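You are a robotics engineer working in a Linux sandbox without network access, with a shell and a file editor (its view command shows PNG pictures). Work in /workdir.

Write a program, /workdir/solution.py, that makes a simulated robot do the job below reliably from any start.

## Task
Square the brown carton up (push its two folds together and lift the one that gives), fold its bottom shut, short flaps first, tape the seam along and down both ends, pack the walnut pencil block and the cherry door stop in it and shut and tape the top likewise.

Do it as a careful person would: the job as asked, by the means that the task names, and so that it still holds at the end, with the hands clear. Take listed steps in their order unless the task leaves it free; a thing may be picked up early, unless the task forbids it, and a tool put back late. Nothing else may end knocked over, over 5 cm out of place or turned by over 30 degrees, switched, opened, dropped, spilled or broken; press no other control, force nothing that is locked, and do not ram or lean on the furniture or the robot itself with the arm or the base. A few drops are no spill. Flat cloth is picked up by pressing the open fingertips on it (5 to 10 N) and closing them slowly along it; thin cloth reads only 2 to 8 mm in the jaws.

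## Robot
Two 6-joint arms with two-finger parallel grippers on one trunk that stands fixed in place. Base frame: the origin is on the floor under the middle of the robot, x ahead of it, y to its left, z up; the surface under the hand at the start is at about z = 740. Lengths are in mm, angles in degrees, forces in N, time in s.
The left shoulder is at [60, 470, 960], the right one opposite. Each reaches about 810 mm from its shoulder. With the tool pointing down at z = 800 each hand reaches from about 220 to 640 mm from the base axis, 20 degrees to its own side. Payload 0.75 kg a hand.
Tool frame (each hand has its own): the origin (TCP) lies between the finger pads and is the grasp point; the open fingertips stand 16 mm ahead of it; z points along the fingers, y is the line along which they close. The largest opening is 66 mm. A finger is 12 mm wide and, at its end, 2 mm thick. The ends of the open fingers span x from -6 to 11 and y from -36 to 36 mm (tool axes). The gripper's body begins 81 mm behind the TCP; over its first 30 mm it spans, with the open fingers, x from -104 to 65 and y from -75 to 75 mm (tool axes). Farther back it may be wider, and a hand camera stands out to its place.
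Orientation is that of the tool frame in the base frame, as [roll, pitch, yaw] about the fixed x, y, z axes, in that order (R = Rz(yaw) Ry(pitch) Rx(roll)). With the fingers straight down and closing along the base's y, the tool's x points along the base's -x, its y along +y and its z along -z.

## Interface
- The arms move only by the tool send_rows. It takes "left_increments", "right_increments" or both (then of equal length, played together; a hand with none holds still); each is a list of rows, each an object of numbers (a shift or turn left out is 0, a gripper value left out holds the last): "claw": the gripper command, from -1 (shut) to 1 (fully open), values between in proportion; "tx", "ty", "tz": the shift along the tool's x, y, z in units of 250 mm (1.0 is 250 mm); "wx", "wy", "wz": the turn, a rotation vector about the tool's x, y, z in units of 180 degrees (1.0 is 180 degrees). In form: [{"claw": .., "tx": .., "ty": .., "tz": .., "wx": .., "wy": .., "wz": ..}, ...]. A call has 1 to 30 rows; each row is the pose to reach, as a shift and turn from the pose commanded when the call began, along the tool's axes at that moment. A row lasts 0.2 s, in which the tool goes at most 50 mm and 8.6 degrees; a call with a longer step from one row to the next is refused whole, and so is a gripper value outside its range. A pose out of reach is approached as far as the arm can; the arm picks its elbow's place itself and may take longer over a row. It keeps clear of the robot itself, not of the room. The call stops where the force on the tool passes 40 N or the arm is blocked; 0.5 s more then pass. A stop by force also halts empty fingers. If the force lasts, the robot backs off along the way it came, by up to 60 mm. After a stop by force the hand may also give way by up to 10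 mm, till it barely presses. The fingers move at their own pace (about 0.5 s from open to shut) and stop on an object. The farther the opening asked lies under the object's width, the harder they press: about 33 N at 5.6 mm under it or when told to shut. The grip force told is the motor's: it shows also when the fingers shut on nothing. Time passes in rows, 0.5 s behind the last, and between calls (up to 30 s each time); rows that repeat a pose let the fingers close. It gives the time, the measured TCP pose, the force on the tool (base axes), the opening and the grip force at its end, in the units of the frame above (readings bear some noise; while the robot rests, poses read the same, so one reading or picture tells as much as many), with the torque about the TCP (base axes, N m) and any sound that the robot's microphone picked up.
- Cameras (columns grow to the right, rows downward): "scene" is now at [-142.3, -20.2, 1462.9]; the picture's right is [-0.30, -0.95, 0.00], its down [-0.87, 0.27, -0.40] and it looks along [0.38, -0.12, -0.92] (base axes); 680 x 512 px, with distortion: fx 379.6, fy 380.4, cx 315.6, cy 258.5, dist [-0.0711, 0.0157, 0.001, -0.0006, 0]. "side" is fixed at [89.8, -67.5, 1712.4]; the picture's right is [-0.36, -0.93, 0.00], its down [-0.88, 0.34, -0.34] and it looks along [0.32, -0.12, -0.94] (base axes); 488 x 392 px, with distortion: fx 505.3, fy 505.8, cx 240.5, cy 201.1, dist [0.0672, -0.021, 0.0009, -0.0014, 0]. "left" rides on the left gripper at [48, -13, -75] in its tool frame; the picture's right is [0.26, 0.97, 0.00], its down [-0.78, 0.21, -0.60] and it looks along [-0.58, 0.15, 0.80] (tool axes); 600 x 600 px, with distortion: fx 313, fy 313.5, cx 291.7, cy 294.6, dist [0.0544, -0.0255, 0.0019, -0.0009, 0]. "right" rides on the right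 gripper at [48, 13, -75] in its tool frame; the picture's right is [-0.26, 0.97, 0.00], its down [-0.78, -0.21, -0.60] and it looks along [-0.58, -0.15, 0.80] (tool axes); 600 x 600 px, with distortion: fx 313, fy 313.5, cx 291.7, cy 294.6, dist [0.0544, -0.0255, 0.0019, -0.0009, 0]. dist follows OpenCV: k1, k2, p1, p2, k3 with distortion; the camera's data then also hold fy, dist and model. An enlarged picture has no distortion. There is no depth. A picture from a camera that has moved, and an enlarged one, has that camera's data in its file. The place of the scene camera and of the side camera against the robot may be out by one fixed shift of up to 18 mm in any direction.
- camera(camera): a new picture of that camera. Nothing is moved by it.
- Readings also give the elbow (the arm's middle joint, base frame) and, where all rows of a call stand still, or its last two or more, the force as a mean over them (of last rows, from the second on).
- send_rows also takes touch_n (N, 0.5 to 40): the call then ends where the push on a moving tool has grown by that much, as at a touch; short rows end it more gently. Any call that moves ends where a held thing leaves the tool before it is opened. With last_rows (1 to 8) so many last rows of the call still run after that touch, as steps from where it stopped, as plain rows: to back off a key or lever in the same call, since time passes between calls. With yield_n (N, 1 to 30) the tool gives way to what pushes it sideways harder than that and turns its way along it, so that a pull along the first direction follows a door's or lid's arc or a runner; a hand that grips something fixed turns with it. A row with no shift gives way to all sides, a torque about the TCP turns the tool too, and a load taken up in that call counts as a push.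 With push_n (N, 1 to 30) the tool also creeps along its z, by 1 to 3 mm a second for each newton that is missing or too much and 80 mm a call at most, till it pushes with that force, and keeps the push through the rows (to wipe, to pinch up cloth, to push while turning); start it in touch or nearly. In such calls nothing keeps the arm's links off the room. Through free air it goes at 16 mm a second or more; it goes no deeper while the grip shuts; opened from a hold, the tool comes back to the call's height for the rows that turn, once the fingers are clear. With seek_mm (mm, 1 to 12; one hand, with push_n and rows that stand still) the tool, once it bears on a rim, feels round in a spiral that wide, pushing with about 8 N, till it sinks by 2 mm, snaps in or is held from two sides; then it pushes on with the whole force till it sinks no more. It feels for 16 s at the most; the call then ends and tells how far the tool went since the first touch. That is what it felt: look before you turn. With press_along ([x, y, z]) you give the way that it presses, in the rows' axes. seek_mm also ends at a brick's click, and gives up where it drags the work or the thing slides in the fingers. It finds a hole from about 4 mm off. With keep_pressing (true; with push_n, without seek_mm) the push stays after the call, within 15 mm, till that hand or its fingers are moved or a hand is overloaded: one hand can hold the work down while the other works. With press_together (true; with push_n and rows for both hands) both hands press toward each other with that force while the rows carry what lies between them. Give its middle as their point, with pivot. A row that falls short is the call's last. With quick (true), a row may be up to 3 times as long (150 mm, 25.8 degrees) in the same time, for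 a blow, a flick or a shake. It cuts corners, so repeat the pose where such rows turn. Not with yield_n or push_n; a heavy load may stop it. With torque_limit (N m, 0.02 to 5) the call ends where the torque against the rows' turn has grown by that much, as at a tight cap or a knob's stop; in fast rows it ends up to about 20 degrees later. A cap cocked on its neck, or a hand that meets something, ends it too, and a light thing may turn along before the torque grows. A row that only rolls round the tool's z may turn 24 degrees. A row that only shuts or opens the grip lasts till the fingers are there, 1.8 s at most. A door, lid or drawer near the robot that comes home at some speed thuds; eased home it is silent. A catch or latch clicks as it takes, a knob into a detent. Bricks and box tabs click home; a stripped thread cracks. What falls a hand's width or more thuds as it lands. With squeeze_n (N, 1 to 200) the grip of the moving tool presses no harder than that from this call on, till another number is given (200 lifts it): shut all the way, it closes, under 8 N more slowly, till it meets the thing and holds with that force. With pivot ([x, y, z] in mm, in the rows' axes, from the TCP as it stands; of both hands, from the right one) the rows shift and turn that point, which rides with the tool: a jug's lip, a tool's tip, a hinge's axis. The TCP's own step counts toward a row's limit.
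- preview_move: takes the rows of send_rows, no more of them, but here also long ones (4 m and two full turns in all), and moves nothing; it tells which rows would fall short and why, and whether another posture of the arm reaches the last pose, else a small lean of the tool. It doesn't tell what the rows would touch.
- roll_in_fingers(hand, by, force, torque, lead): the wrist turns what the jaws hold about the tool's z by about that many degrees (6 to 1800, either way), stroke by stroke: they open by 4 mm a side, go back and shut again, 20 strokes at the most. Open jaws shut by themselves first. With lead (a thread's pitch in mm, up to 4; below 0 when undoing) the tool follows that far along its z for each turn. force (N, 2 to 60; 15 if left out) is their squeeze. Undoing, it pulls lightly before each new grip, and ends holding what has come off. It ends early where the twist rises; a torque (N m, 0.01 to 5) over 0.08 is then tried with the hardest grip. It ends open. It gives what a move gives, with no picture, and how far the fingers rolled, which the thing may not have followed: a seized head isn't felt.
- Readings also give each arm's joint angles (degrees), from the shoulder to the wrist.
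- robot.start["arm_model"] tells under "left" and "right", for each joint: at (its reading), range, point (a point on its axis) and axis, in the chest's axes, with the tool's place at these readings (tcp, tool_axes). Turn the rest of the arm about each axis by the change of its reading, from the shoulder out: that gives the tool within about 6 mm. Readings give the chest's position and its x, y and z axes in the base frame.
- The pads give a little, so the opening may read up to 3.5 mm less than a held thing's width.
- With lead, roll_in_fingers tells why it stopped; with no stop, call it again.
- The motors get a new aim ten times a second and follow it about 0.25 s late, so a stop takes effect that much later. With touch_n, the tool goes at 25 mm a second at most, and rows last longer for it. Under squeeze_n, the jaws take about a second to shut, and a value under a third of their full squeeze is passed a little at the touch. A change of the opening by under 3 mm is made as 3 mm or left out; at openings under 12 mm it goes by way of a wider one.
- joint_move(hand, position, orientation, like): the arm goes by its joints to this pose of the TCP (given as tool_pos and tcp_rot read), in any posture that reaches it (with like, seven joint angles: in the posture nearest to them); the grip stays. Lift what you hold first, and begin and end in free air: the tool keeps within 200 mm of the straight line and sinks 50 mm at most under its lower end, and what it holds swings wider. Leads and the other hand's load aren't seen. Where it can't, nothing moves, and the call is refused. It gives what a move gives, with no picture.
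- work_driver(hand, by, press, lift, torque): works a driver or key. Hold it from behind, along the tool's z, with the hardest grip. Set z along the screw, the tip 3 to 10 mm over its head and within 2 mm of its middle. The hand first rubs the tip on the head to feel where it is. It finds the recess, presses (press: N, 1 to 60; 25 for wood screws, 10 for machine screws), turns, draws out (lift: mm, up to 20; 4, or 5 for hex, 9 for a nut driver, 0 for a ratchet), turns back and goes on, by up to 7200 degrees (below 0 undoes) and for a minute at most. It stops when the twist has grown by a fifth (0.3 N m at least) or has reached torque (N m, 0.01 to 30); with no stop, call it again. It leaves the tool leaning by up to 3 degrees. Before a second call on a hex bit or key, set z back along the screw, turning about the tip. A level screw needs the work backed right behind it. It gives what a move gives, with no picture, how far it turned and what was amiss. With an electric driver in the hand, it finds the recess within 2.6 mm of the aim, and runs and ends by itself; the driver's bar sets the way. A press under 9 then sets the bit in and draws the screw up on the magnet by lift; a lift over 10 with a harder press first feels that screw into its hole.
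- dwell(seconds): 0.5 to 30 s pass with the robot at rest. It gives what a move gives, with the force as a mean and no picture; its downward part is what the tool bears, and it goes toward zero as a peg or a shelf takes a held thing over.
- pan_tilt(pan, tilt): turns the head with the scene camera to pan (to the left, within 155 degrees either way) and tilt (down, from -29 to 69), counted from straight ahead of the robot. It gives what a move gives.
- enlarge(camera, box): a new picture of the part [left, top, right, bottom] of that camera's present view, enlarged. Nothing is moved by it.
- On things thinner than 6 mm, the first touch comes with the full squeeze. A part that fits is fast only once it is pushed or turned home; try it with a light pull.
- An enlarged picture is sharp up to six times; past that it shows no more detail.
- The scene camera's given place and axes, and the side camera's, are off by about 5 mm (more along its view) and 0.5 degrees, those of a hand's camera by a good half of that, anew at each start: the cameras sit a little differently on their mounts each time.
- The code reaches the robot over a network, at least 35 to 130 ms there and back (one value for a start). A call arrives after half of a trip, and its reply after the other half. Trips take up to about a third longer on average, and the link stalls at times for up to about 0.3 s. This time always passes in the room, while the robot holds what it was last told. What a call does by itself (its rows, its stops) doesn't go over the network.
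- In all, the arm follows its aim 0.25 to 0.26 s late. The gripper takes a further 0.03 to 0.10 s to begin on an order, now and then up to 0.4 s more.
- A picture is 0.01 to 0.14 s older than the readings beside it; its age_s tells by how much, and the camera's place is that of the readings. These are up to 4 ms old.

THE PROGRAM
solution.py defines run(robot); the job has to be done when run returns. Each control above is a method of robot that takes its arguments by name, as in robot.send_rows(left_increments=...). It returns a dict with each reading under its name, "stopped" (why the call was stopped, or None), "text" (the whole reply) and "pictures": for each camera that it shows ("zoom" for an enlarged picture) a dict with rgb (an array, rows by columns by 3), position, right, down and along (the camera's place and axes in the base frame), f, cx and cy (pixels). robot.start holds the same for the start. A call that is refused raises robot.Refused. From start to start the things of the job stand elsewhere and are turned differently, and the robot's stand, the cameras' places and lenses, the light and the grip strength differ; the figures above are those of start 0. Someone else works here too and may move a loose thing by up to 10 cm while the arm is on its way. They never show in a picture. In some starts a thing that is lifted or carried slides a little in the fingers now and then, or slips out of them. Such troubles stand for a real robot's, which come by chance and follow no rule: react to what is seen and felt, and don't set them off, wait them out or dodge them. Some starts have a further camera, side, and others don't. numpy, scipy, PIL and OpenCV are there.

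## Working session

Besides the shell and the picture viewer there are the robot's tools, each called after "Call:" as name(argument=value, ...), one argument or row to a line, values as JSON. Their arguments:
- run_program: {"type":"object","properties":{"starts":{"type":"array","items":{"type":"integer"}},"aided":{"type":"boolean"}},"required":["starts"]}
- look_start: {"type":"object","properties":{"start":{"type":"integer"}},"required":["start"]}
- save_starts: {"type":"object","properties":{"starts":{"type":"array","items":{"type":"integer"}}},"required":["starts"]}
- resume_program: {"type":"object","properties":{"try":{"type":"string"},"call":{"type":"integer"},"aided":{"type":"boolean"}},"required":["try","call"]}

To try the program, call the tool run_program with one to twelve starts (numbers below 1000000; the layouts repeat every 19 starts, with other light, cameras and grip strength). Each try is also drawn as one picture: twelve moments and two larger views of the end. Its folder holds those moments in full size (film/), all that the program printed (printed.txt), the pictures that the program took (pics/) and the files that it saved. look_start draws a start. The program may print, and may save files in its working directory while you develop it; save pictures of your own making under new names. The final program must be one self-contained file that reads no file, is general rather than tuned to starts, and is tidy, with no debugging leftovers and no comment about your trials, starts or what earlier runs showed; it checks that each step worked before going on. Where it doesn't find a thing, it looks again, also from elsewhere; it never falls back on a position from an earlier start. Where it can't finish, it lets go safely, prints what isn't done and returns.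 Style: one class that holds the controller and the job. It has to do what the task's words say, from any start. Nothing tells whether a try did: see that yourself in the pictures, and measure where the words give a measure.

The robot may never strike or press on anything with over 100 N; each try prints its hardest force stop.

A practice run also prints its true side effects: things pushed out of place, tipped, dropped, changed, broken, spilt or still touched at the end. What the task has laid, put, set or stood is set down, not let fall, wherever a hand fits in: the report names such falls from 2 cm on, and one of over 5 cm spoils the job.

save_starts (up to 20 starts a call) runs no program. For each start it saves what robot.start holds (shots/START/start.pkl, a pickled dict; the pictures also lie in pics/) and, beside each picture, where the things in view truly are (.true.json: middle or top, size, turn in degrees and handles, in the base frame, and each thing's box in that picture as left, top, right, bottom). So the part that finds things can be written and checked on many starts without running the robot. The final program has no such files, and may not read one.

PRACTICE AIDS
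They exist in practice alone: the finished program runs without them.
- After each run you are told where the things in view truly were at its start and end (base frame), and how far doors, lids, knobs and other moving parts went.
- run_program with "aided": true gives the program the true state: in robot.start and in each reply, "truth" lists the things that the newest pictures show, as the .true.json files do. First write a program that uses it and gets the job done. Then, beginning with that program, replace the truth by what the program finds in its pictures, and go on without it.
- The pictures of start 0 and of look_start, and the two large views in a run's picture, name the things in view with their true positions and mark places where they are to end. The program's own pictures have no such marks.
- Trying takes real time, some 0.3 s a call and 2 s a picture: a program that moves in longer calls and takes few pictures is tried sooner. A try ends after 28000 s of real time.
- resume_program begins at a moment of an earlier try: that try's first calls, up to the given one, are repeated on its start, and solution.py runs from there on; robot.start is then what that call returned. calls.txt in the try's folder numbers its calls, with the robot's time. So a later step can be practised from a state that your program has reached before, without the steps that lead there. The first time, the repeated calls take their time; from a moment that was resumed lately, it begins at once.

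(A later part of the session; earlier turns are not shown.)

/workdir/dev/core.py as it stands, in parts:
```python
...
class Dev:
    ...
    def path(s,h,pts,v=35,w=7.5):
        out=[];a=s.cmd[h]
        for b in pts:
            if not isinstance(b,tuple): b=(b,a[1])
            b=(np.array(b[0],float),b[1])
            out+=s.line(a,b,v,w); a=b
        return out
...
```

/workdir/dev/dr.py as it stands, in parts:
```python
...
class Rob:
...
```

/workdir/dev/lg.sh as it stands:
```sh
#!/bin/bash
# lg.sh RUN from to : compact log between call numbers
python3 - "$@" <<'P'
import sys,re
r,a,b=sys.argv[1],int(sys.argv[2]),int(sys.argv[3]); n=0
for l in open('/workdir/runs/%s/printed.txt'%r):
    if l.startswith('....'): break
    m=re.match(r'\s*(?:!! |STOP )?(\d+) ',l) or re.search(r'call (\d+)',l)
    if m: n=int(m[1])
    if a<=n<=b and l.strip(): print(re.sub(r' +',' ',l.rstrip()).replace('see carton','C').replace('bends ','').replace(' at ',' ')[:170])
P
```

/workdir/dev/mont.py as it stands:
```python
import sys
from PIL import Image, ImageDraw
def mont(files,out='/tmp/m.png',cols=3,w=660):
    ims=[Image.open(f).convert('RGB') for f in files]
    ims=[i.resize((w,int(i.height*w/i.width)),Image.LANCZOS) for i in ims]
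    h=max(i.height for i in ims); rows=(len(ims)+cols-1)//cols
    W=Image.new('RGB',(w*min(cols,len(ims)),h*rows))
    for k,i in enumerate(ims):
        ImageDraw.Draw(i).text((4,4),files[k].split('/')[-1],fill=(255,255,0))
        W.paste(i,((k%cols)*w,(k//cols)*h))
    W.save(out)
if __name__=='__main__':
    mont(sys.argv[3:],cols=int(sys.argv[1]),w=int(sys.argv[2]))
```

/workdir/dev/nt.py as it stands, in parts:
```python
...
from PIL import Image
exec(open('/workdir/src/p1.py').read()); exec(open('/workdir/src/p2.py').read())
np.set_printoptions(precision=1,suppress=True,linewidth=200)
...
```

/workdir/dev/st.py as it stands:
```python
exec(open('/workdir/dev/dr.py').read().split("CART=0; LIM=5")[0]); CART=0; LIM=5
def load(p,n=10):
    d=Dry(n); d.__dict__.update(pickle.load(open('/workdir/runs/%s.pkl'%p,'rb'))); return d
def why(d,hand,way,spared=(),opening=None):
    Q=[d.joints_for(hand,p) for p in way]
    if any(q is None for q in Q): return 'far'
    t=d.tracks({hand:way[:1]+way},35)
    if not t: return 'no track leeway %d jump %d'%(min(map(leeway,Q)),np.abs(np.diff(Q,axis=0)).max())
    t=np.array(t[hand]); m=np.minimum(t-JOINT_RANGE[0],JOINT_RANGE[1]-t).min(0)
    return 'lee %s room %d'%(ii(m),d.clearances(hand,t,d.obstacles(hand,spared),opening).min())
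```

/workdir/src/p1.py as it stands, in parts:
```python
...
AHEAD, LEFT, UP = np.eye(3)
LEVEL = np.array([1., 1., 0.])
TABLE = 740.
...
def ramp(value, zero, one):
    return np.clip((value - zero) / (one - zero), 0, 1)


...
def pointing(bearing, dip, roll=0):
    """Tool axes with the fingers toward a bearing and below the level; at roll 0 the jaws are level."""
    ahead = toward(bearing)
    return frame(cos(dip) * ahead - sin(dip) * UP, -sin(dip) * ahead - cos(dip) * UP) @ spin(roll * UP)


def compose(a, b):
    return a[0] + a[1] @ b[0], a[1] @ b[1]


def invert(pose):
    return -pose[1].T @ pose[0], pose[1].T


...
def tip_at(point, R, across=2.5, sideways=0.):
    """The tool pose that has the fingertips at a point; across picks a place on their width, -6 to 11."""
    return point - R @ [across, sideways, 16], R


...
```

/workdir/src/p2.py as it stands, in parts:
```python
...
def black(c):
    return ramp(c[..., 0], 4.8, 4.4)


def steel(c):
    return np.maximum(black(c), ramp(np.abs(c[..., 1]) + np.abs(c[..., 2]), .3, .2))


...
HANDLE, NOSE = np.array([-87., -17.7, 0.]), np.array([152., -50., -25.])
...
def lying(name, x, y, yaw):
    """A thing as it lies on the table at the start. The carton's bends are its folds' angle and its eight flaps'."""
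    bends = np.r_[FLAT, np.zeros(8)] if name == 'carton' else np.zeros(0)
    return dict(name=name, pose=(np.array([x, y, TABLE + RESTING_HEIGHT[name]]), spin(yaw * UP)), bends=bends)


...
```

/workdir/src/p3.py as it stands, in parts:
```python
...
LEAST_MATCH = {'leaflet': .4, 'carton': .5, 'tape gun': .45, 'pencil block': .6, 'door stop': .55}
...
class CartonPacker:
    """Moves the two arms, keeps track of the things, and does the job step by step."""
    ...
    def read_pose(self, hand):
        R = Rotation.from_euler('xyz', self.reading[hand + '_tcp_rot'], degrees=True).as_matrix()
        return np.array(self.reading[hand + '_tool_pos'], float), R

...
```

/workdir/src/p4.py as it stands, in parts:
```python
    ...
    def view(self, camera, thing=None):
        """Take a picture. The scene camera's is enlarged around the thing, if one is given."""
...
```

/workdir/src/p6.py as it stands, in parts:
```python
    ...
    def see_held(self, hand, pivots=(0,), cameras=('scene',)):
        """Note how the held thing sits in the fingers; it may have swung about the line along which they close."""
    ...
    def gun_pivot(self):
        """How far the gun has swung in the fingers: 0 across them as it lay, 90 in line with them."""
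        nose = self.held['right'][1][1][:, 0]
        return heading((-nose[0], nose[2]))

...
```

View /tmp/m.png

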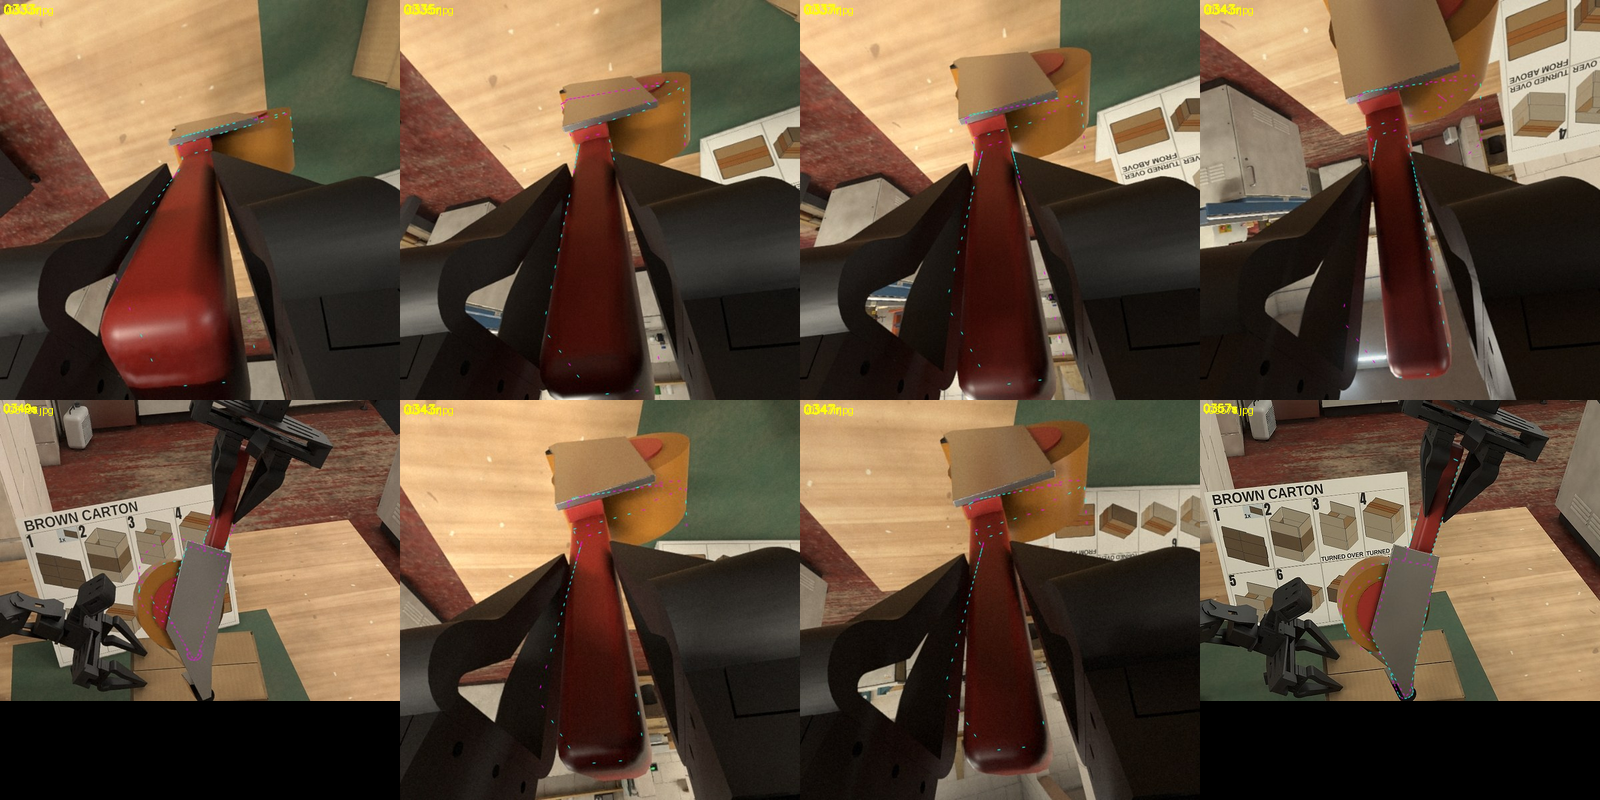

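```bash
cd /workdir/runs; sed -n 358,364p 083_start103/calls.txt | cut -c1-200; ../dev/lg.sh 083_start103 355 380; echo; ../dev/lg.sh 083_start108 350 400 | grep -v ' C '; python3 ../dev/mont.py 3 520 083_start103/fail0362.jpg 083_start108/fail0360.jpg 083_start104/fail0388.jpg
```

```text
358 753.1 s enlarge
359 753.2 s camera
360 753.2 s enlarge
361 760.4 s send_rows
362 760.4 s camera
363 761.6 s send_rows
364 765.0 s send_rows
 357 C 0.65 [397,-147,867] yaw -96 [89,90,90,90,90,2,1,0,0] true [89,90,?,90,90,?,?,0,0] err [-4,5,1] [-3,6,0]
== 8_0 return_gun call 358 t 753 cpu 41
 360 held 0.55 [345,-499,913] yaw 81 err [-1,6,0] 1 tilt 89/88 in tool [-1,7,106] [5,-86,-3] pivot 94
STOP 361 stopped in row 26 (right hand): the held thing left the tool; the commanded pose is now the measured one
!! 362 8_0 a move was stopped: stopped in row 26 (right hand): the held thing left the tool; the comm return_gun:1599 put_away:1827 put_gun_back:1589 [89,?,?,90,90,?,?,?,
== 8_0 return_gun call 366 t 771 cpu 42
 367 see tape gun 0.07 FAIL [467,-571,893] yaw 28 err [101,11,124] 27 tilt 89/0
 368 search tape gun FAIL
 368 search tape gun 0.72 [366,-576,766] yaw 1 err [0,6,-3] 0 tilt 0/0
 369 see tape gun 0.71 [366,-577,768] yaw 1 err [0,5,-1] 0 tilt 0/0
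 370 see tape gun 0.70 [367,-577,768] yaw 1 err [1,5,-1] 0 tilt 0/0
 373 see tape gun 0.70 [367,-577,768] yaw 1 err [1,5,-1] 0 tilt 0/0
 378 held 0.72 [337,-577,954] yaw 1 err [4,2,2] 1 tilt 73/76 in tool [-36,17,92] [0,-107,-1] pivot 72
 380 held 0.52 [346,-579,958] yaw 0 err [3,2,2] 1 tilt 69/70 in tool [-17,17,98] [0,-94,0] pivot 85

== 7_3 take_gun call 350 t 773 cpu 39
 351 see tape gun 0.62 [455,-420,768] yaw -4 err [-2,-1,-1] 0 tilt 0/0
 356 see tape gun 0.63 [455,-420,767] yaw -4 err [-2,-1,-2] 0 tilt 0/0
STOP 359 stopped in row 8 (right hand): the held thing left the tool; the commanded pose is now the measured one
!! 360 7_3 a move was stopped: stopped in row 8 (right hand): the held thing left the tool; the comma take_gun:1571 nudge:763 move:1951 [89,86,87,90,90,0,4,0,0]
== 7_0 fold_near_flap call 366 t 809 cpu 39
== 7_1 fold_far_flap call 367 t 809 cpu 41
== 7_2 shut_long_flaps call 368 t 809 cpu 43
== 7_3 take_gun call 386 t 846 cpu 45
 387 see tape gun 0.25 FAIL [463,-432,768] yaw -4 err [21,2,-1] 3 tilt 0/0
 388 search tape gun 0.66 [442,-435,766] yaw -8 err [0,-1,-3] 0 tilt 0/0
 389 see tape gun 0.63 [440,-436,768] yaw -7 err [-2,-2,-1] 0 tilt 0/0
 392 see tape gun 0.66 [440,-436,768] yaw -7 err [-2,-2,-1] 0 tilt 0/0
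 396 held 0.60 [401,-432,954] yaw -9 err [3,0,7] 0 tilt 77/77 in tool [-28,16,95] [0,-104,0] pivot 76
 398 held 0.45 [419,-435,956] yaw -10 err [5,0,4] 0 tilt 65/68 in tool [-24,16,100] [0,-102,-1] pivot 77
 400 held 0.56 [416,-436,953] yaw -10 err [1,-1,4] 1 tilt 69/69 in tool [0,16,104] [1,-86,0] pivot 94
== 7_4 tape_half call 400 t 867 cpu 47
```

View /tmp/m.png

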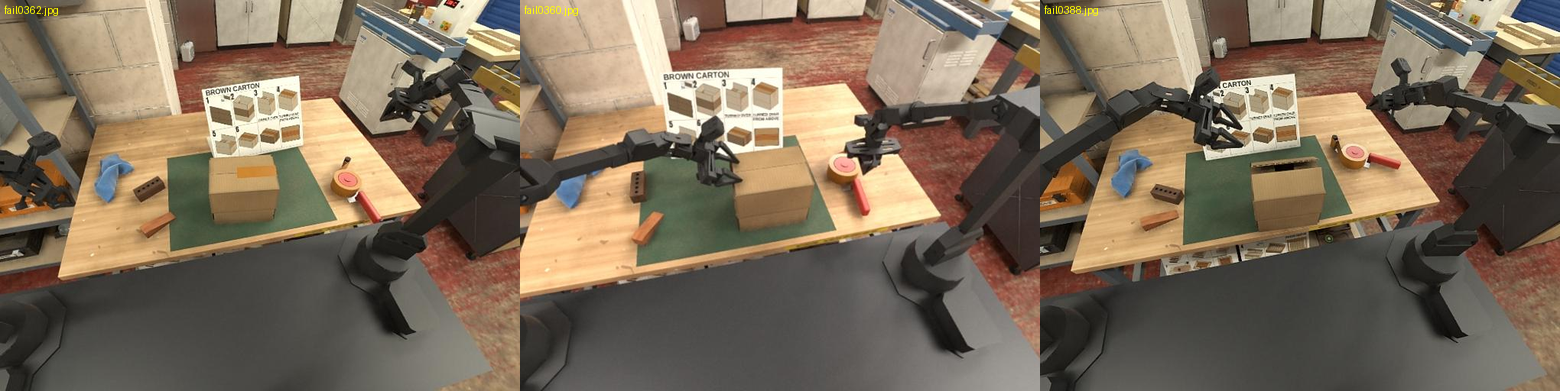

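```bash
cd /workdir; cat > dev/gt.py <<'E'
exec(open('/workdir/dev/st.py').read())
import json,os,re
from PIL import Image
def build():
    C=[]
    for r in sorted(glob.glob('/workdir/runs/08[0-3]_*')+glob.glob('/workdir/runs/079*')):
        st=[f for f in ('s_7_4','s_14_4') if os.path.exists(r+'/%s.pkl'%f)]
        if not st: continue
        P={f:np.array(Image.open(f).convert('RGB').resize((60,60))).astype(float) for f in glob.glob(r+'/pics/*_right.png')}
        L=open(r+'/printed.txt').read(); step=''
        for l in L.split('\n'):
            if l.startswith('== '): step=l.split()[2]
            m=re.match(r'\s*(\d+) held (\S+).*tilt (\d+)/(\d+) in tool (\S+) (\S+) pivot (\d+)',l)
            if m and step=='take_gun':
                o=np.array(Image.open(r+'/v%04dr.jpg'%int(m[1])).resize((60,60))).astype(float); f=min(P,key=lambda f:np.abs(P[f]-o).mean())
                C.append((r.split('/')[-1]+'/'+st[0],f,int(m[1]),int(m[7])+int(m[4])-int(m[3])))
    return C
def case(st,f):
    d=load(st); p=json.load(open(f[:-3]+'json')); p['rgb']=np.array(Image.open(f).convert('RGB'))
    n=json.load(open('/workdir/start0/pics/000_right.json')); s0=Rob(0).start
    tool0=(np.array(s0['right_tool_pos']),Rotation.from_euler('xyz',s0['right_tcp_rot'],degrees=True).as_matrix())
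    cam=compose(d.read_pose('right'),compose(invert(tool0),(np.array(n['position']),np.column_stack([n['right'],n['down'],n['along']]))))
    p.update(position=cam[0],right=cam[1][:,0],down=cam[1][:,1],along=cam[1][:,2])
    d.call=lambda *a,**k:dict(pictures={'right':p}); d.things={'tape gun':d.things['tape gun']}
    v=CartonPacker.view(d,'right',d.things['tape gun']); v['rgb']=p['rgb']; v['screens']=v['screens'][1:][-6:]
    gun=lying('tape gun',430,-500,0); hold=tip_at(compose(gun['pose'], (HANDLE, np.eye(3)))[0] * LEVEL + (TABLE + 8) * UP, pointing(0, 90))
    d.held['right']=('tape gun',compose(invert(hold),gun['pose'])); d.view=lambda *a:v
    return d,v
if __name__=='__main__':
    if not os.path.exists('/tmp/gt.pkl'): pickle.dump(build(),open('/tmp/gt.pkl','wb'))
    K=0; exec(sys.argv[1] if len(sys.argv)>1 else ''); out=[]; LEAST_MATCH['tape gun']=0
    for st,f,n,true in pickle.load(open('/tmp/gt.pkl','rb'))[K::2]:
        d,v=case(st,f); ms=[]; o=d.fitted
        def fitted(*a): r=o(*a); ms.append(r[1]); return r
        d.fitted=fitted; CartonPacker.see_held(d,'right',range(40,131,10),()); out.append('%d:%+d(%.2f)'%(true,d.gun_pivot()-true,max(ms)))
    print(*sorted(out,key=lambda s:int(s.split(':')[0])))
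E
python3 dev/gt.py K=0; python3 - <<'E'
p=open('/workdir/src/p2.py').read()
p=p.replace('''def steel(c):
    return np.maximum(black(c), ramp(np.abs(c[..., 1]) + np.abs(c[..., 2]), .3, .2))
''','''def mirror(c):
    return np.ones(c.shape[:-1])
''').replace("steel)]","mirror)]")
open('/workdir/src/p2.py','w').write(p)
E
echo mirror; (python3 dev/gt.py K=0 & python3 dev/gt.py K=1; wait)
```

```text
59:+3(0.60) 63:+0(0.59) 78:-3(0.77) 83:+0(0.55) 86:+0(0.50) 90:+0(0.59) 90:+0(0.60) 90:+0(0.63) 90:+0(0.55) 91:+0(0.58) 91:+0(0.56) 93:+0(0.54) 93:+0(0.57) 94:+0(0.59) 96:+0(0.55) 97:+0(0.53) 99:+0(0.51) 101:-1(0.51) 102:+0(0.53)
mirror
59:+1(0.56) 63:-1(0.64) 78:-3(0.79) 83:+0(0.65) 86:+0(0.60) 90:+0(0.65) 90:+0(0.67) 90:+0(0.69) 90:+1(0.63) 91:+0(0.65) 91:+0(0.66) 93:+1(0.63) 93:+0(0.65) 94:+0(0.68) 96:+0(0.66) 97:+1(0.64) 99:+0(0.67) 101:+0(0.64) 102:+0(0.66)
61:-1(0.47) 64:-1(0.65) 70:+1(0.66) 71:+0(0.66) 72:+0(0.82) 72:+0(0.81) 72:+0(0.68) 72:+0(0.73) 73:-1(0.81) 73:-1(0.80) 73:-1(0.80) 74:-2(0.80) 82:+0(0.59) 83:+0(0.69) 85:+0(0.67) 88:+1(0.64) 92:+1(0.66) 99:+0(0.69) 109:+1(0.73)
```

```bash
cd /workdir; wc -l src/*.py dev/*.py; cat dev/b.sh; cat dev/dv.py
```

```text
   219 src/p1.py
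   369 src/p2.py
   320 src/p3.py
   166 src/p4.py
   308 src/p5.py
   278 src/p6.py
   147 src/p7.py
    70 src/p9.py
    19 dev/a1.py
     9 dev/a2.py
     7 dev/a3.py
    13 dev/a4.py
    27 dev/a5.py
    29 dev/a6.py
    20 dev/a7.py
     7 dev/b1.py
    14 dev/b2.py
    15 dev/b3.py
    13 dev/b4.py
    11 dev/b5.py
    21 dev/b6.py
     7 dev/b7.py
     6 dev/c1.py
     8 dev/c2.py
   519 dev/core.py
    61 dev/dr.py
    42 dev/dry.py
     9 dev/ds.py
   105 dev/dv.py
    22 dev/e1.py
    17 dev/e10.py
    54 dev/e11.py
    16 dev/e12.py
    17 dev/e13.py
    29 dev/e14.py
     7 dev/e15.py
     6 dev/e16.py
     4 dev/e17.py
    12 dev/e18.py
     6 dev/e19.py
    22 dev/e2.py
    15 dev/e20.py
     6 dev/e21.py
    26 dev/e22.py
    10 dev/e23.py
    24 dev/e24.py
     9 dev/e25.py
    11 dev/e26.py
    13 dev/e27.py
    11 dev/e28.py
    16 dev/e29.py
    11 dev/e3.py
     8 dev/e30.py
    15 dev/e31.py
    15 dev/e32.py
    14 dev/e33.py
    19 dev/e34.py
    11 dev/e35.py
    18 dev/e36.py
    12 dev/e37.py
    22 dev/e38.py
    10 dev/e39.py
    11 dev/e4.py
    10 dev/e40.py
    25 dev/e41.py
    32 dev/e42.py
    36 dev/e43.py
     9 dev/e5.py
    26 dev/e6.py
    44 dev/e7.py
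    25 dev/e8.py
    30 dev/e9.py
    14 dev/f1.py
    10 dev/f2.py
    10 dev/fitk.py
    24 dev/g1.py
     9 dev/g2.py
    36 dev/gt.py
     6 dev/h1.py
    12 dev/h2.py
     5 dev/h3.py
    14 dev/lay.py
    13 dev/mont.py
    29 dev/nt.py
    47 dev/pt.py
    19 dev/r1.py
    16 dev/r2.py
    15 dev/r3.py
    23 dev/rect.py
    10 dev/st.py
     4 dev/t1.py
    21 dev/toolview.py
   107 dev/vis.py
    19 dev/vt.py
    17 dev/x1.py
  4075 total
#!/bin/bash
# b.sh 'python settings' [run/state]
cd /workdir; cat src/p[1-9].py dev/dv.py > solution.py
echo "STATE=None; AT=None; FAILS=9; SPLIT=(); WATCH=(); BOX=[150,110,460,343]; KEEP=1; TRACE=(); PEEK=(); QUIET=(); UNTIL=(99,0); $1" >> solution.py
if [ -n "$2" ]; then echo "STATE='$(base64 -w0 runs/$2.pkl)'" >> solution.py; python3 -c "import pickle;print('call',pickle.load(open('runs/$2.pkl','rb'))['n'])"; fi
python3 -c "import ast;ast.parse(open('/workdir/solution.py').read())"


import pickle, base64, traceback, time
from PIL import Image
np.set_printoptions(precision=1,suppress=True,linewidth=220)
TRUE={'carton':'brown carton','pencil block':'walnut pencil block','door stop':'cherry door stop','tape gun':'red tape gun','leaflet':'carton leaflet'}
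FL=['brown carton left wall']+['brown carton %s %s flap'%(w,e) for e in('bottom','top') for w in('front','back','left','right')]
def ii(v): return str(np.rint(np.asarray(v,float)).astype(int).tolist()).replace(' ','')
class Dev(CartonPacker):
    def __init__(s,robot):
        s.n=0; s.truth={}; s.at=(0,0); s.rgb=None; s.k=0
        super().__init__(robot)
        if STATE:
            s.__dict__.update(pickle.loads(base64.b64decode(STATE))); s.at=AT or s.at
    def call(s,control,**a):
        s.n+=1; old=s.sounds; r=super().call(control,**a)
        if s.sounds!=old and old[-30:]!=s.sounds[-30:]: print('   ',s.n,s.sounds[len(old):][:80])
        for o in r.get('truth') or []: s.truth[o['name']]=dict(o,n=s.n)
        if control in('camera','enlarge'): s.rgb=r['pictures']['zoom' if control=='enlarge' else a['camera']]['rgb']
        if r.get('stopped'): print('STOP',s.n,r['stopped'])
        return r
    def view(s,*a,**k):
        v=super().view(*a,**k); v['rgb']=s.rgb; return v
    def overlay(s,v,th,name):
        im=v['rgb'].copy(); p=probe(v,lambda x,_:(th,s.camera_pose(v)),np.zeros(1),np.ones((1,1)))
        if p:
            for uv,t,h in zip(p['pixels'],p['along'],polish([p],np.zeros(1),1.5)[2]):
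                a,b=[tuple(((uv+k*t)*16).astype(int).tolist()) for k in(-2,2)]; cv2.line(im,a,b,(0,255,255) if h>.3 else (255,0,255),1,cv2.LINE_AA,4)
        cv2.putText(im,name,(5,20),0,.6,(255,255,0),2); Image.fromarray(im).save('v%s.jpg'%name,quality=88)
    def fitted(s,views,thing,spread):
        r=super().fitted(views,thing,spread); s.last=(views,)+r; return r
    def err(s,th):
        T=s.truth; name=th['name']; t=T.get(TRUE[name])
        if name=='carton':
            P=part_poses(th); e=[P[k][0]-T['brown carton %s wall'%w]['centre'] for k,w in((1,'back'),(2,'left'),(3,'right')) if T.get('brown carton %s wall'%w,{}).get('n',-9)>=s.n-2]
            return 'at %s yaw %d bends %s true %s err %s'%(ii(middle_of(th)),heading(th['pose'][1][:,0]),ii(th['bends']),s.angles(),' '.join(map(ii,e[-2:])))
        return 'at %s yaw %d'%(ii(th['pose'][0]),heading(th['pose'][1][:,0]))+(' err %s %d tilt %d/%d'%(ii(th['pose'][0]-t['centre']),wrap(heading(th['pose'][1][:,0])-t['yaw'],180),math.degrees(math.acos(np.clip(th['pose'][1][2,2],-1,1))),t['tilt']) if t and t['n']>=s.n-2 else '')
    def brief(s):
        if not WATCH: return s.angles()
        return ' '.join('%s y%d t%d'%(ii(t['centre']),t['yaw'],t.get('tilt',0)) for w in WATCH for t in [s.truth.get(TRUE.get(w,w))] if t and t['n']>=s.n)
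    def angles(s): return '['+','.join(str(round(s.truth[k]['now'])) if k in s.truth and s.truth[k]['n']>=s.n-2 else '?' for k in FL)+']'
    def see(s,name,*a,**k):
        guess=s.things[name]; ok=super().see(name,*a,**k); views,th,m=s.last
        if KEEP and (k.get('flaps',0)>5 or not ok): pickle.dump(dict(views=[dict(v,log=None) for v in views],guess=guess,k=k,errors=s.errors,true=s.angles()),open('k%04d.pkl'%s.n,'wb'))
        print('  %d see %s %.2f%s'%(s.n,name,m,'' if ok else ' FAIL'),s.err(th))
        for v in views: s.overlay(v,th,'%04d%s'%(s.n,v['camera'][0]))
        return ok
    def search(s,guesses,reach,turns,view,**k):
        ok=super().search(guesses,reach,turns,view,**k); name=guesses[0]['name']
        print('  %d search %s %s'%(s.n,name,'%.2f '%s.fitted([view],s.things[name],s.slack(s.things[name],.1,.1,.1,.1))[1]+s.err(s.things[name]) if ok else 'FAIL'))
        if view['camera']!='scene' or not ok:
            pickle.dump(dict(views=[dict(view,log=None)],guesses=guesses,errors=s.errors,things=s.things),open('q%04d.pkl'%s.n,'wb')); s.overlay(view,s.things[name] if ok else guesses[0],'%04d%s'%(s.n,view['camera'][0]))
        return ok
    def see_held(s,hand,*a,**k):
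        try: super().see_held(hand,*a,**k)
        finally:
            th=s.things[s.holds(hand)]; print('  %d held %.2f'%(s.n,s.last[2]),s.err(th),'in tool',ii(s.held[hand][1][0]),ii(turn_of(s.held[hand][1][1])),'pivot %d'%s.gun_pivot() if s.holds('right')=='tape gun' else '')
            for v in s.last[0]: s.overlay(v,th,'%04d%s'%(s.n,v['camera'][0]))
    def calibrate(s,c):
        super().calibrate(c); print('  cal',s.errors[:15],s.errors[15:30],s.errors[30:]); print('  ',s.err(s.things['carton']))
    def follow(s,tracks,push=None,opening=None):
        super().follow(tracks,push,opening)
        if s.step_name in TRACE and sys._getframe(1).f_code.co_name not in('travel','settle'):
            f=sys._getframe(1)
            while f.f_code.co_name in('move','nudge','bear','grip','relax','press','grasp'): f=f.f_back
            if f.f_code.co_name in QUIET: return
            if PEEK and f.f_code.co_name in PEEK:
                s.call('enlarge',camera='scene',box=BOX); Image.fromarray(s.rgb).save('p%04d.jpg'%s.n,quality=88)
            print('    %d %s:%d'%(s.n,f.f_code.co_name,f.f_lineno-f.f_code.co_firstlineno),*['%s%s o%s F%s w%d'%(h[0].upper(),ii(s.tip(h,s.pose(h))),ii(s.overshoot(h)),ii(s.reading[h+'_ft_force']),s.width(h)) for h in tracks],s.brief() if PEEK and f.f_code.co_name in PEEK else '')
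    def move(s,step=12,push=None,opening=None,**ways):
        if sys._getframe(1).f_code.co_name in SPLIT and all(isinstance(w,list) for w in ways.values()):
            for k in range(max(map(len,ways.values()))):
                super().move(step,push,opening,**{h:w[k] for h,w in ways.items()})
        else: super().move(step,push,opening,**ways)
    def save(s,tag):
        d={k:v for k,v in s.__dict__.items() if k not in('robot','rgb','last')}; d['reading']={k:v for k,v in s.reading.items() if k not in('pictures','truth')}
        if s.overview: d['overview']=dict(s.overview,rgb=None,log=np.zeros(s.overview['log'].shape[:2]+(0,)))
        pickle.dump(d,open('s_%s.pkl'%tag,'wb'))
    def go(s):
        fails=0
        for i,(words,*steps) in enumerate(s.plan()):
            for attempt in range(ATTEMPTS):
                try:
                    for j,step in enumerate(steps):
                        if (i,j)<s.at: continue
                        s.at=(i,j); s.step_name=getattr(step,'func',step).__name__; s.save('%d_%d%s'%(i,j,'abcd'[attempt].strip('a'))); print('== %d_%d %s call %d t %.0f cpu %.0f'%(i,j,s.step_name,s.n,s.reading['clock'],time.process_time()))
                        if (i,j)>=UNTIL: return
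                        step()
                    break
                except (RuntimeError,s.robot.Refused) as e:
                    s.call('camera',camera='scene'); Image.fromarray(s.rgb).save('fail%04d.jpg'%s.n); fails+=1
                    s.log.append('!! %d %d_%d %s %s %s'%(s.n,i,j,str(e)[:90],' '.join('%s:%d'%(t.name,t.lineno) for t in traceback.extract_tb(e.__traceback__)[1:4]),s.angles())); print(s.log[-1])
                    s.at=(i,0); s.save('fail%d'%s.n)
                    if fails>FAILS: return
                    s.step_name='back_off'; s.back_off()
            else: return
        s.at=(99,0); s.save('end')
    def report(s):
        print('\n'*3+'.'*1500); print(*s.log,sep='\n'); print('== end at',s.at,'call',s.n,'t %.0f'%s.reading['clock'])
import sys
def run(robot):
    d=Dev(robot); d.log=[]
    try: d.go()
    except Exception: d.log.append(traceback.format_exc()[-700:])
    d.report()
```

```bash
cd /workdir; cat src/p6*.py
```

```text
    # ------------------------------------------------------------ shutting the flaps

    def flaps(self):
        """Look at the upper flaps. Taped ones are known to be shut; the tape's edges would pass for theirs."""
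        taped = any(flap['index'] in self.taped for flap in mouth(self.things['carton']).values())
        return mouth(self.find('carton', folds=2., flaps=0. if taped else 10.))

    def crease_short_flaps(self):
        """Pinch each short flap and bend it in; pushing on upright ones would fold the whole carton flat."""
        for side in ('left', 'right'):
            flap = self.flaps()[side]
            if flap['angle'] > 12:
                continue

            def at(angle, back, lean):
                point, edgeward, _ = on_flap(flap, angle, 42 + back, -CARD / 2)
                return tip_at(point + 18 * ahead, frame(sin(lean) * ahead - cos(lean) * edgeward, -ahead))

            ahead, angles = unit(np.cross(flap['out'], UP)) * np.sign(flap['out'][1]), np.linspace(flap['angle'], 52, 7)
            way = self.choose('right', ([at(angles[0], 52, lean)] + [at(angle, 0, lean) for angle in angles]
                                        + [at(26, 0, lean), at(26, 56, lean)] for lean in (10, 15, 20, 25, 5)), ('carton',), 50)
            if not way:
                raise RuntimeError('a short flap is out of reach')
            self.travel('right', way[0], 50)
            self.still_there('carton')
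            self.move(12, right=way[1])
            self.grasp('right', .8, 8)
            self.move(8, {'right': -3 * UP}, right=way[2:-2])
            self.call('dwell', seconds=1.5)
            self.move(10, {'right': 0 * UP}, right=way[-2])
            self.grip(right=36.)
            self.expect({flap['index']: 23})
            self.move(15, right=way[-1])

    def fold_short_flaps(self):
        """Push both short flaps in at once, and hold them so far down that they stay level."""
        for attempt in range(5):
            flaps = self.flaps()
            start = min(flaps[hand]['angle'] for hand in HANDS)
            if start > 85 - 2 * attempt:
                return

            def at(hand, angle, off=0.):
                point, _, normal = on_flap(flaps[hand], angle, np.interp(angle, (30, 60, 110), (58, 48, 36)), off)
                return touching(point, normal, pointing(heading(-flaps[hand]['out']), np.interp(angle, (100, 135), (42, 57))))

            for hand in HANDS:
                self.travel(hand, at(hand, start, 22), 20)
            self.still_there('carton', flaps=10.)
            for angles in np.split(np.linspace(start, 134, 15), 3):
                self.move(8, {hand: -6 * on_flap(flaps[hand], angles[-1], 0)[2] for hand in HANDS},
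                          **{hand: [at(hand, angle) for angle in angles] for hand in HANDS})
            self.call('dwell', seconds=4)
            self.expect({flaps[hand]['index']: 88 for hand in HANDS})
            self.relax(**{hand: [at(hand, 110), at(hand, 85), at(hand, 60), at(hand, 20, 45)] for hand in HANDS})
        raise RuntimeError('the short flaps spring open')

    @staticmethod
    def pinching(flap, end, angle, back=0.):
        """The pose in which a hand pinches a long flap from its own end. Unlike a push, a pinch doesn't shove the light carton."""
        point, edgeward, _ = on_flap(flap, angle, 44, -CARD / 2)
        lean = 28 if end[1] > 0 else 20
        axes = frame(-cos(lean) * end - sin(lean) * edgeward, -np.sign(end[1]) * edgeward)
        return tip_at(point + 72 * end - back * axes[:, 2], axes)

    def fold_near_flap(self):
        """With the right hand on the short flaps, the left folds the near long flap over them."""
        flaps = self.flaps()
        if flaps['near']['angle'] > 30:
            return
        at = functools.partial(self.pinching, flaps['near'], flaps['left']['out'])
        hold = tip_at((flaps['left']['hinge'] + flaps['right']['hinge']) / 2 + 25 * flaps['far']['out'], frame(-UP, flaps['near']['out']))
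        self.travel('right', shifted(hold, 60 * UP), FULL_OPENING)
        self.travel('left', at(flaps['near']['angle'], 70), 46)
        self.still_there('carton', flaps=10.)
        self.move(8, {'right': -4 * UP}, right=shifted(hold, -5 * UP))
        self.move(12, left=at(flaps['near']['angle']))
        self.grasp('left', .8, 8)
        self.move(8, left=[at(angle) for angle in np.linspace(flaps['near']['angle'], 76, 7)[1:]])
        self.relax(20, right=shifted(hold, 110 * UP + 8 * flaps['far']['out']))
        self.move(8, left=at(64))
        self.expect({flaps['near']['index']: 60, flaps['left']['index']: 88, flaps['right']['index']: 88})

    def fold_far_flap(self):
        flaps = self.flaps()
        if flaps['far']['angle'] > 30:
            return
        at = functools.partial(self.pinching, flaps['far'], flaps['right']['out'])
        self.travel('right', at(flaps['far']['angle'], 70), 46)
        self.move(12, right=at(flaps['far']['angle']))
        self.grasp('right', .8, 8)
        self.move(8, right=[at(angle) for angle in np.linspace(flaps['far']['angle'], 72, 7)[1:]])
        self.call('dwell', seconds=2)
        self.release_flap('right', 'far')

    def release_flap(self, hand, side):
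        """Let a pinched long flap come back to where it rests, and only then let go; else it drags on a finger."""
        flaps = mouth(self.things['carton'])
        at = functools.partial(self.pinching, flaps[side], flaps[hand]['out'])
        self.move(8, **{hand: [at(58), at(44)]})
        self.grip(**{hand: 30.})
        self.expect({flaps[side]['index']: 38})
        self.move(15, **{hand: at(44, 75)})

    def shut_long_flaps(self):
        """Press the far flap down with the right hand, and let the left take over both."""
        flaps = self.flaps()
        far, left = flaps['far'], flaps['left']['out']
        if min(far['angle'], flaps['near']['angle']) < 25:
            raise RuntimeError('the long flaps spring open')
        if far['angle'] < 72:
            def at(angle, axes, off=0.):
                point, _, normal = on_flap(far, angle, np.interp(angle, (45, 90), (60, 48)), off)
                return touching(point - 15 * left, normal, axes)

            way = self.choose('right', ([at(far['angle'], axes, 20)] + [at(angle, axes) for angle in np.linspace(far['angle'], 90, 5)]
                                        for bearing in (110, 90, 70) for dip in (55, 65) for axes in [pointing(bearing, dip)]), ('carton',), 0)
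            if not way:
                raise RuntimeError('the far flap is out of reach')
            self.travel('right', way[0], 0)
            self.move(7, {'right': -8 * UP}, right=way[1:])
            self.press(right=-12 * UP)
            self.expect({far['index']: 90})
        if not self.opening['left'] and self.width('left') > .8:
            self.release_flap('left', 'near')
        self.hold_shut()
        if self.push['right'].any():
            self.relax(right=shifted(self.aim('right'), 60 * UP - 30 * left))

    def hold_shut(self):
        """Press the left hand's open fingertips on both long flaps, near the carton's left end."""
        flaps = self.flaps()
        near, left = flaps['near'], flaps['left']['out']
        axes = pointing(heading(-left), 35)

        def at(angle, off=0.):
            point = on_flap(near, angle, np.interp(angle, (30, 90), (58, 42.5)), off)[0]
            return tip_at(point + 82 * left, axes, 11, -34)

        start = min(near['angle'] - 8 * (near['angle'] < 72), flaps['far']['angle'], 88)
        self.travel('left', shifted(at(start, 14), 14 * UP), FULL_OPENING)
        self.move(7, {'left': -5 * UP}, left=[at(angle) for angle in np.linspace(start, 90, 5)])
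        self.press(left=-20 * UP)
        self.expect({flap['index']: 90 for flap in flaps.values()})

    # ------------------------------------------------------------ taping

    def see_held(self, hand, pivots=(0,), cameras=('scene',)):
        """Note how the held thing sits in the fingers; it may have swung about the line along which they close."""
        (name, pose), tool = self.held[hand], self.pose(hand)
        views, tried = [self.view(camera, self.things[name]) for camera in (hand,) + cameras], []
        for pivot in pivots:
            guess = dict(self.things[name], pose=compose(tool, swung(pose, PADS, pivot * LEFT)))
            turns = tool[1] * [2., 5., 2.]
            spread = np.block([[tool[1] * [4., 1.5, 4.], np.cross(np.radians(turns.T), guess['pose'][0] - tool[0]).T], [np.zeros((3, 3)), turns]])
            tried.append(self.fitted(views, guess, spread))
        thing, match = max(tried, key=lambda found: found[1])
        if match < .6 * LEAST_MATCH[name]:
            raise RuntimeError('the %s is not to be seen in the hand' % name)
        self.things[name], self.held[hand] = thing, (name, compose(invert(tool), thing['pose']))

    def pick(self, hand, name, way, opening, least, most, centre=np.zeros(3)):
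        """Come along a way to a thing, and take hold of it. The jaws turn it square, with the given centre between them."""
        self.travel(hand, way[0], opening)
        self.still_there(name)
        self.move(10, **{hand: way[1]})
        self.settle(hand)
        self.grasp(hand, least, most)
        pose = compose(invert(self.pose(hand)), self.things[name]['pose'])
        across = pose[1][:, np.abs(pose[1][1]).argmax()]
        pose = swung(pose, PADS, np.degrees(np.cross(across * np.sign(across[1]), LEFT)))
        self.held[hand], self.taken_at[hand] = (name, shifted(pose, -LEFT * (pose[0] + pose[1] @ centre))), way[1]

    def gun_pivot(self):
        """How far the gun has swung in the fingers: 0 across them as it lay, 90 in line with them."""
        nose = self.held['right'][1][1][:, 0]
        return heading((-nose[0], nose[2]))

    def take_gun(self):
        """Take the tape gun by its handle, and let it swing down till it is in line with the fingers."""
        if not self.holds('right'):
            gun = self.find('tape gun')
            if not self.gun_home or not self.gun_out and self.steps(self.gun_home, gun['pose'], 30, 15) > 1:
                self.gun_home = gun['pose']  # if someone has moved it, that is its place now
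            hold = tip_at(compose(gun['pose'], (HANDLE, np.eye(3)))[0] * LEVEL + (TABLE + 8) * UP, pointing(heading(gun['pose'][1][:, 0]), 90))
            self.pick('right', 'tape gun', [shifted(hold, 65 * UP), hold], 56, 14, 30, HANDLE)
            self.gun_out = True
            self.nudge(14, right=290 * UP + 20 * gun['pose'][1][:, 0])
            self.check_hold('right')
            self.see_held('right', range(0, 81, 10), ())
        for _ in range(7):
            if self.gun_pivot() > 86:
                return
            turn = np.clip(90 - self.gun_pivot(), 8, 40)
            self.move(8, right=(self.aim('right')[0], self.aim('right')[1] @ spin(-turn * LEFT)))
            self.see_held('right', np.linspace(0, max(turn, 18), 4), ())
        raise RuntimeError('the tape gun does not swing into line')

    def put_gun_back(self):
        """Set the gun's nose on the table, and lower its handle while it swings back in the fingers."""
        self.see_held('right')
        upside_down = self.held['right'][1][1][1, 1] < 0
        pivot, nose = self.gun_pivot() - 180 * upside_down, compose(self.gun_home, (NOSE, np.eye(3)))[0]
        way = [compose(swung(self.gun_home, nose, 52 * share * self.gun_home[1][:, 1]),
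                       invert(swung(self.held['right'][1], PADS, (share - 1) * pivot * LEFT))) for share in np.linspace(1, 0, 9)]
        self.travel('right', shifted(way[0], 45 * UP))
        self.move(8, right=way[0])
        self.held['right'] = None
        self.things['tape gun'] = dict(self.things['tape gun'], pose=self.gun_home)
        self.move(10, right=way[1:])
        self.grip(right=56.)
        self.nudge(20, right=90 * UP)

    def return_gun(self):
        for _ in range(3):
            self.put_away()
            if self.steps(self.find('tape gun', shift=12., turn=6.)['pose'], self.gun_home, 30, 15) == 1:
                self.gun_out = False
                return
            self.take_gun()
        raise RuntimeError('the tape gun is not in its place')

    def check_tape(self, *ends):
        """See that the tape, yellower than the card, lies flat on both long flaps from the middle to these ends."""
        flaps = mouth(self.find('carton', flaps=0.))
        view, middle = self.view('scene', self.things['carton']), (flaps['near']['hinge'] + flaps['far']['hinge']) / 2
        for end in ends:
            points = middle + np.outer(np.arange(0, 96, 5), flaps[end]['out']) + np.outer((-11, 11, -45, 45), flaps['far']['out'])[:, None]
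            yellow = sample(view['log'], project(view['lens'], self.camera_pose(view), points))[..., 2]
            yellow = yellow > np.median(yellow[2:]) + .15
            if yellow[:2].mean() < .85 or yellow[2:].mean() > .2:
                raise RuntimeError('the tape does not hold the seam')

    def tape_half(self):
        """Tape the seam from its middle to the right end and down that wall, and tear the tape off."""
        flaps = self.flaps()
        if min(flaps[side]['angle'] for side in ('near', 'far')) < 82:
            raise RuntimeError('the long flaps are not shut')
        out = flaps['right']['out']
        edge = (flaps['near']['hinge'] + flaps['far']['hinge']) / 2 + (LONG + CARD) * out + CARD / 2 * UP

        def at(point, tilt):
            axes = spin(tilt * np.cross(UP, out)) @ np.column_stack([-UP, -out, np.cross(UP, out)])
            return compose((point - axes @ ROLLER, axes), invert(self.held['right'][1]))

        start = edge - (LONG + CARD + 9) * out + ROLLER_RADIUS * UP
        self.travel('right', at(start + 35 * UP, 20))
        self.see_held('right')
        self.move(8, right=at(start + 16 * UP, 20))
        self.settle('right')
        self.move(5, right=at(start, 20))
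        longer = self.press(right=-8 * UP)['right'] @ self.aim('right')[1]
        self.held['right'] = 'tape gun', shifted(self.held['right'][1], -longer)
        self.sounds = ''
        self.move(6, {'right': -9 * UP}, right=at(edge + ROLLER_RADIUS * UP - 22 * out, 20))
        self.move(4, right=at(edge + ROLLER_RADIUS * UP - (2 + np.clip(out @ self.overshoot('right'), -10, 15)) * out, 20))
        for angle in (30, 60, 90):
            normal = cos(angle) * UP + sin(angle) * out
            self.move(8, {'right': -8 * normal}, right=at(edge + ROLLER_RADIUS * normal, 20 + .72 * angle))
        edge = edge + self.press(right=-8 * out)['right']
        end = edge + ROLLER_RADIUS * out - 52 * UP
        self.move(5, right=at(end, 85))
        self.relax(8, right=at(end + 70 * out, 85))
        for away in (110, 150, 190):
            if 'snap' not in self.sounds:
                self.move(8, right=at(end + away * out, 85))
        self.relax(left=shifted(self.aim('left'), 70 * UP))
        self.park('left')
        self.expect({flap['index']: 90 for flap in flaps.values()})
        self.check_tape('right')
        self.taped.add(flaps['right']['index'])

    def face_untaped_end(self):
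        """Turn the carton so that an end that still needs tape is on the right."""
        carton = self.find('carton', shift=12., turn=8.)
        end = next(flap for flap in map(mouth(carton).get, ('right', 'left')) if flap['index'] not in self.taped)
        self.swivel(heading(carton['pose'][1][:, 0]) - 90 - heading(end['out']), self.standing_place())
```

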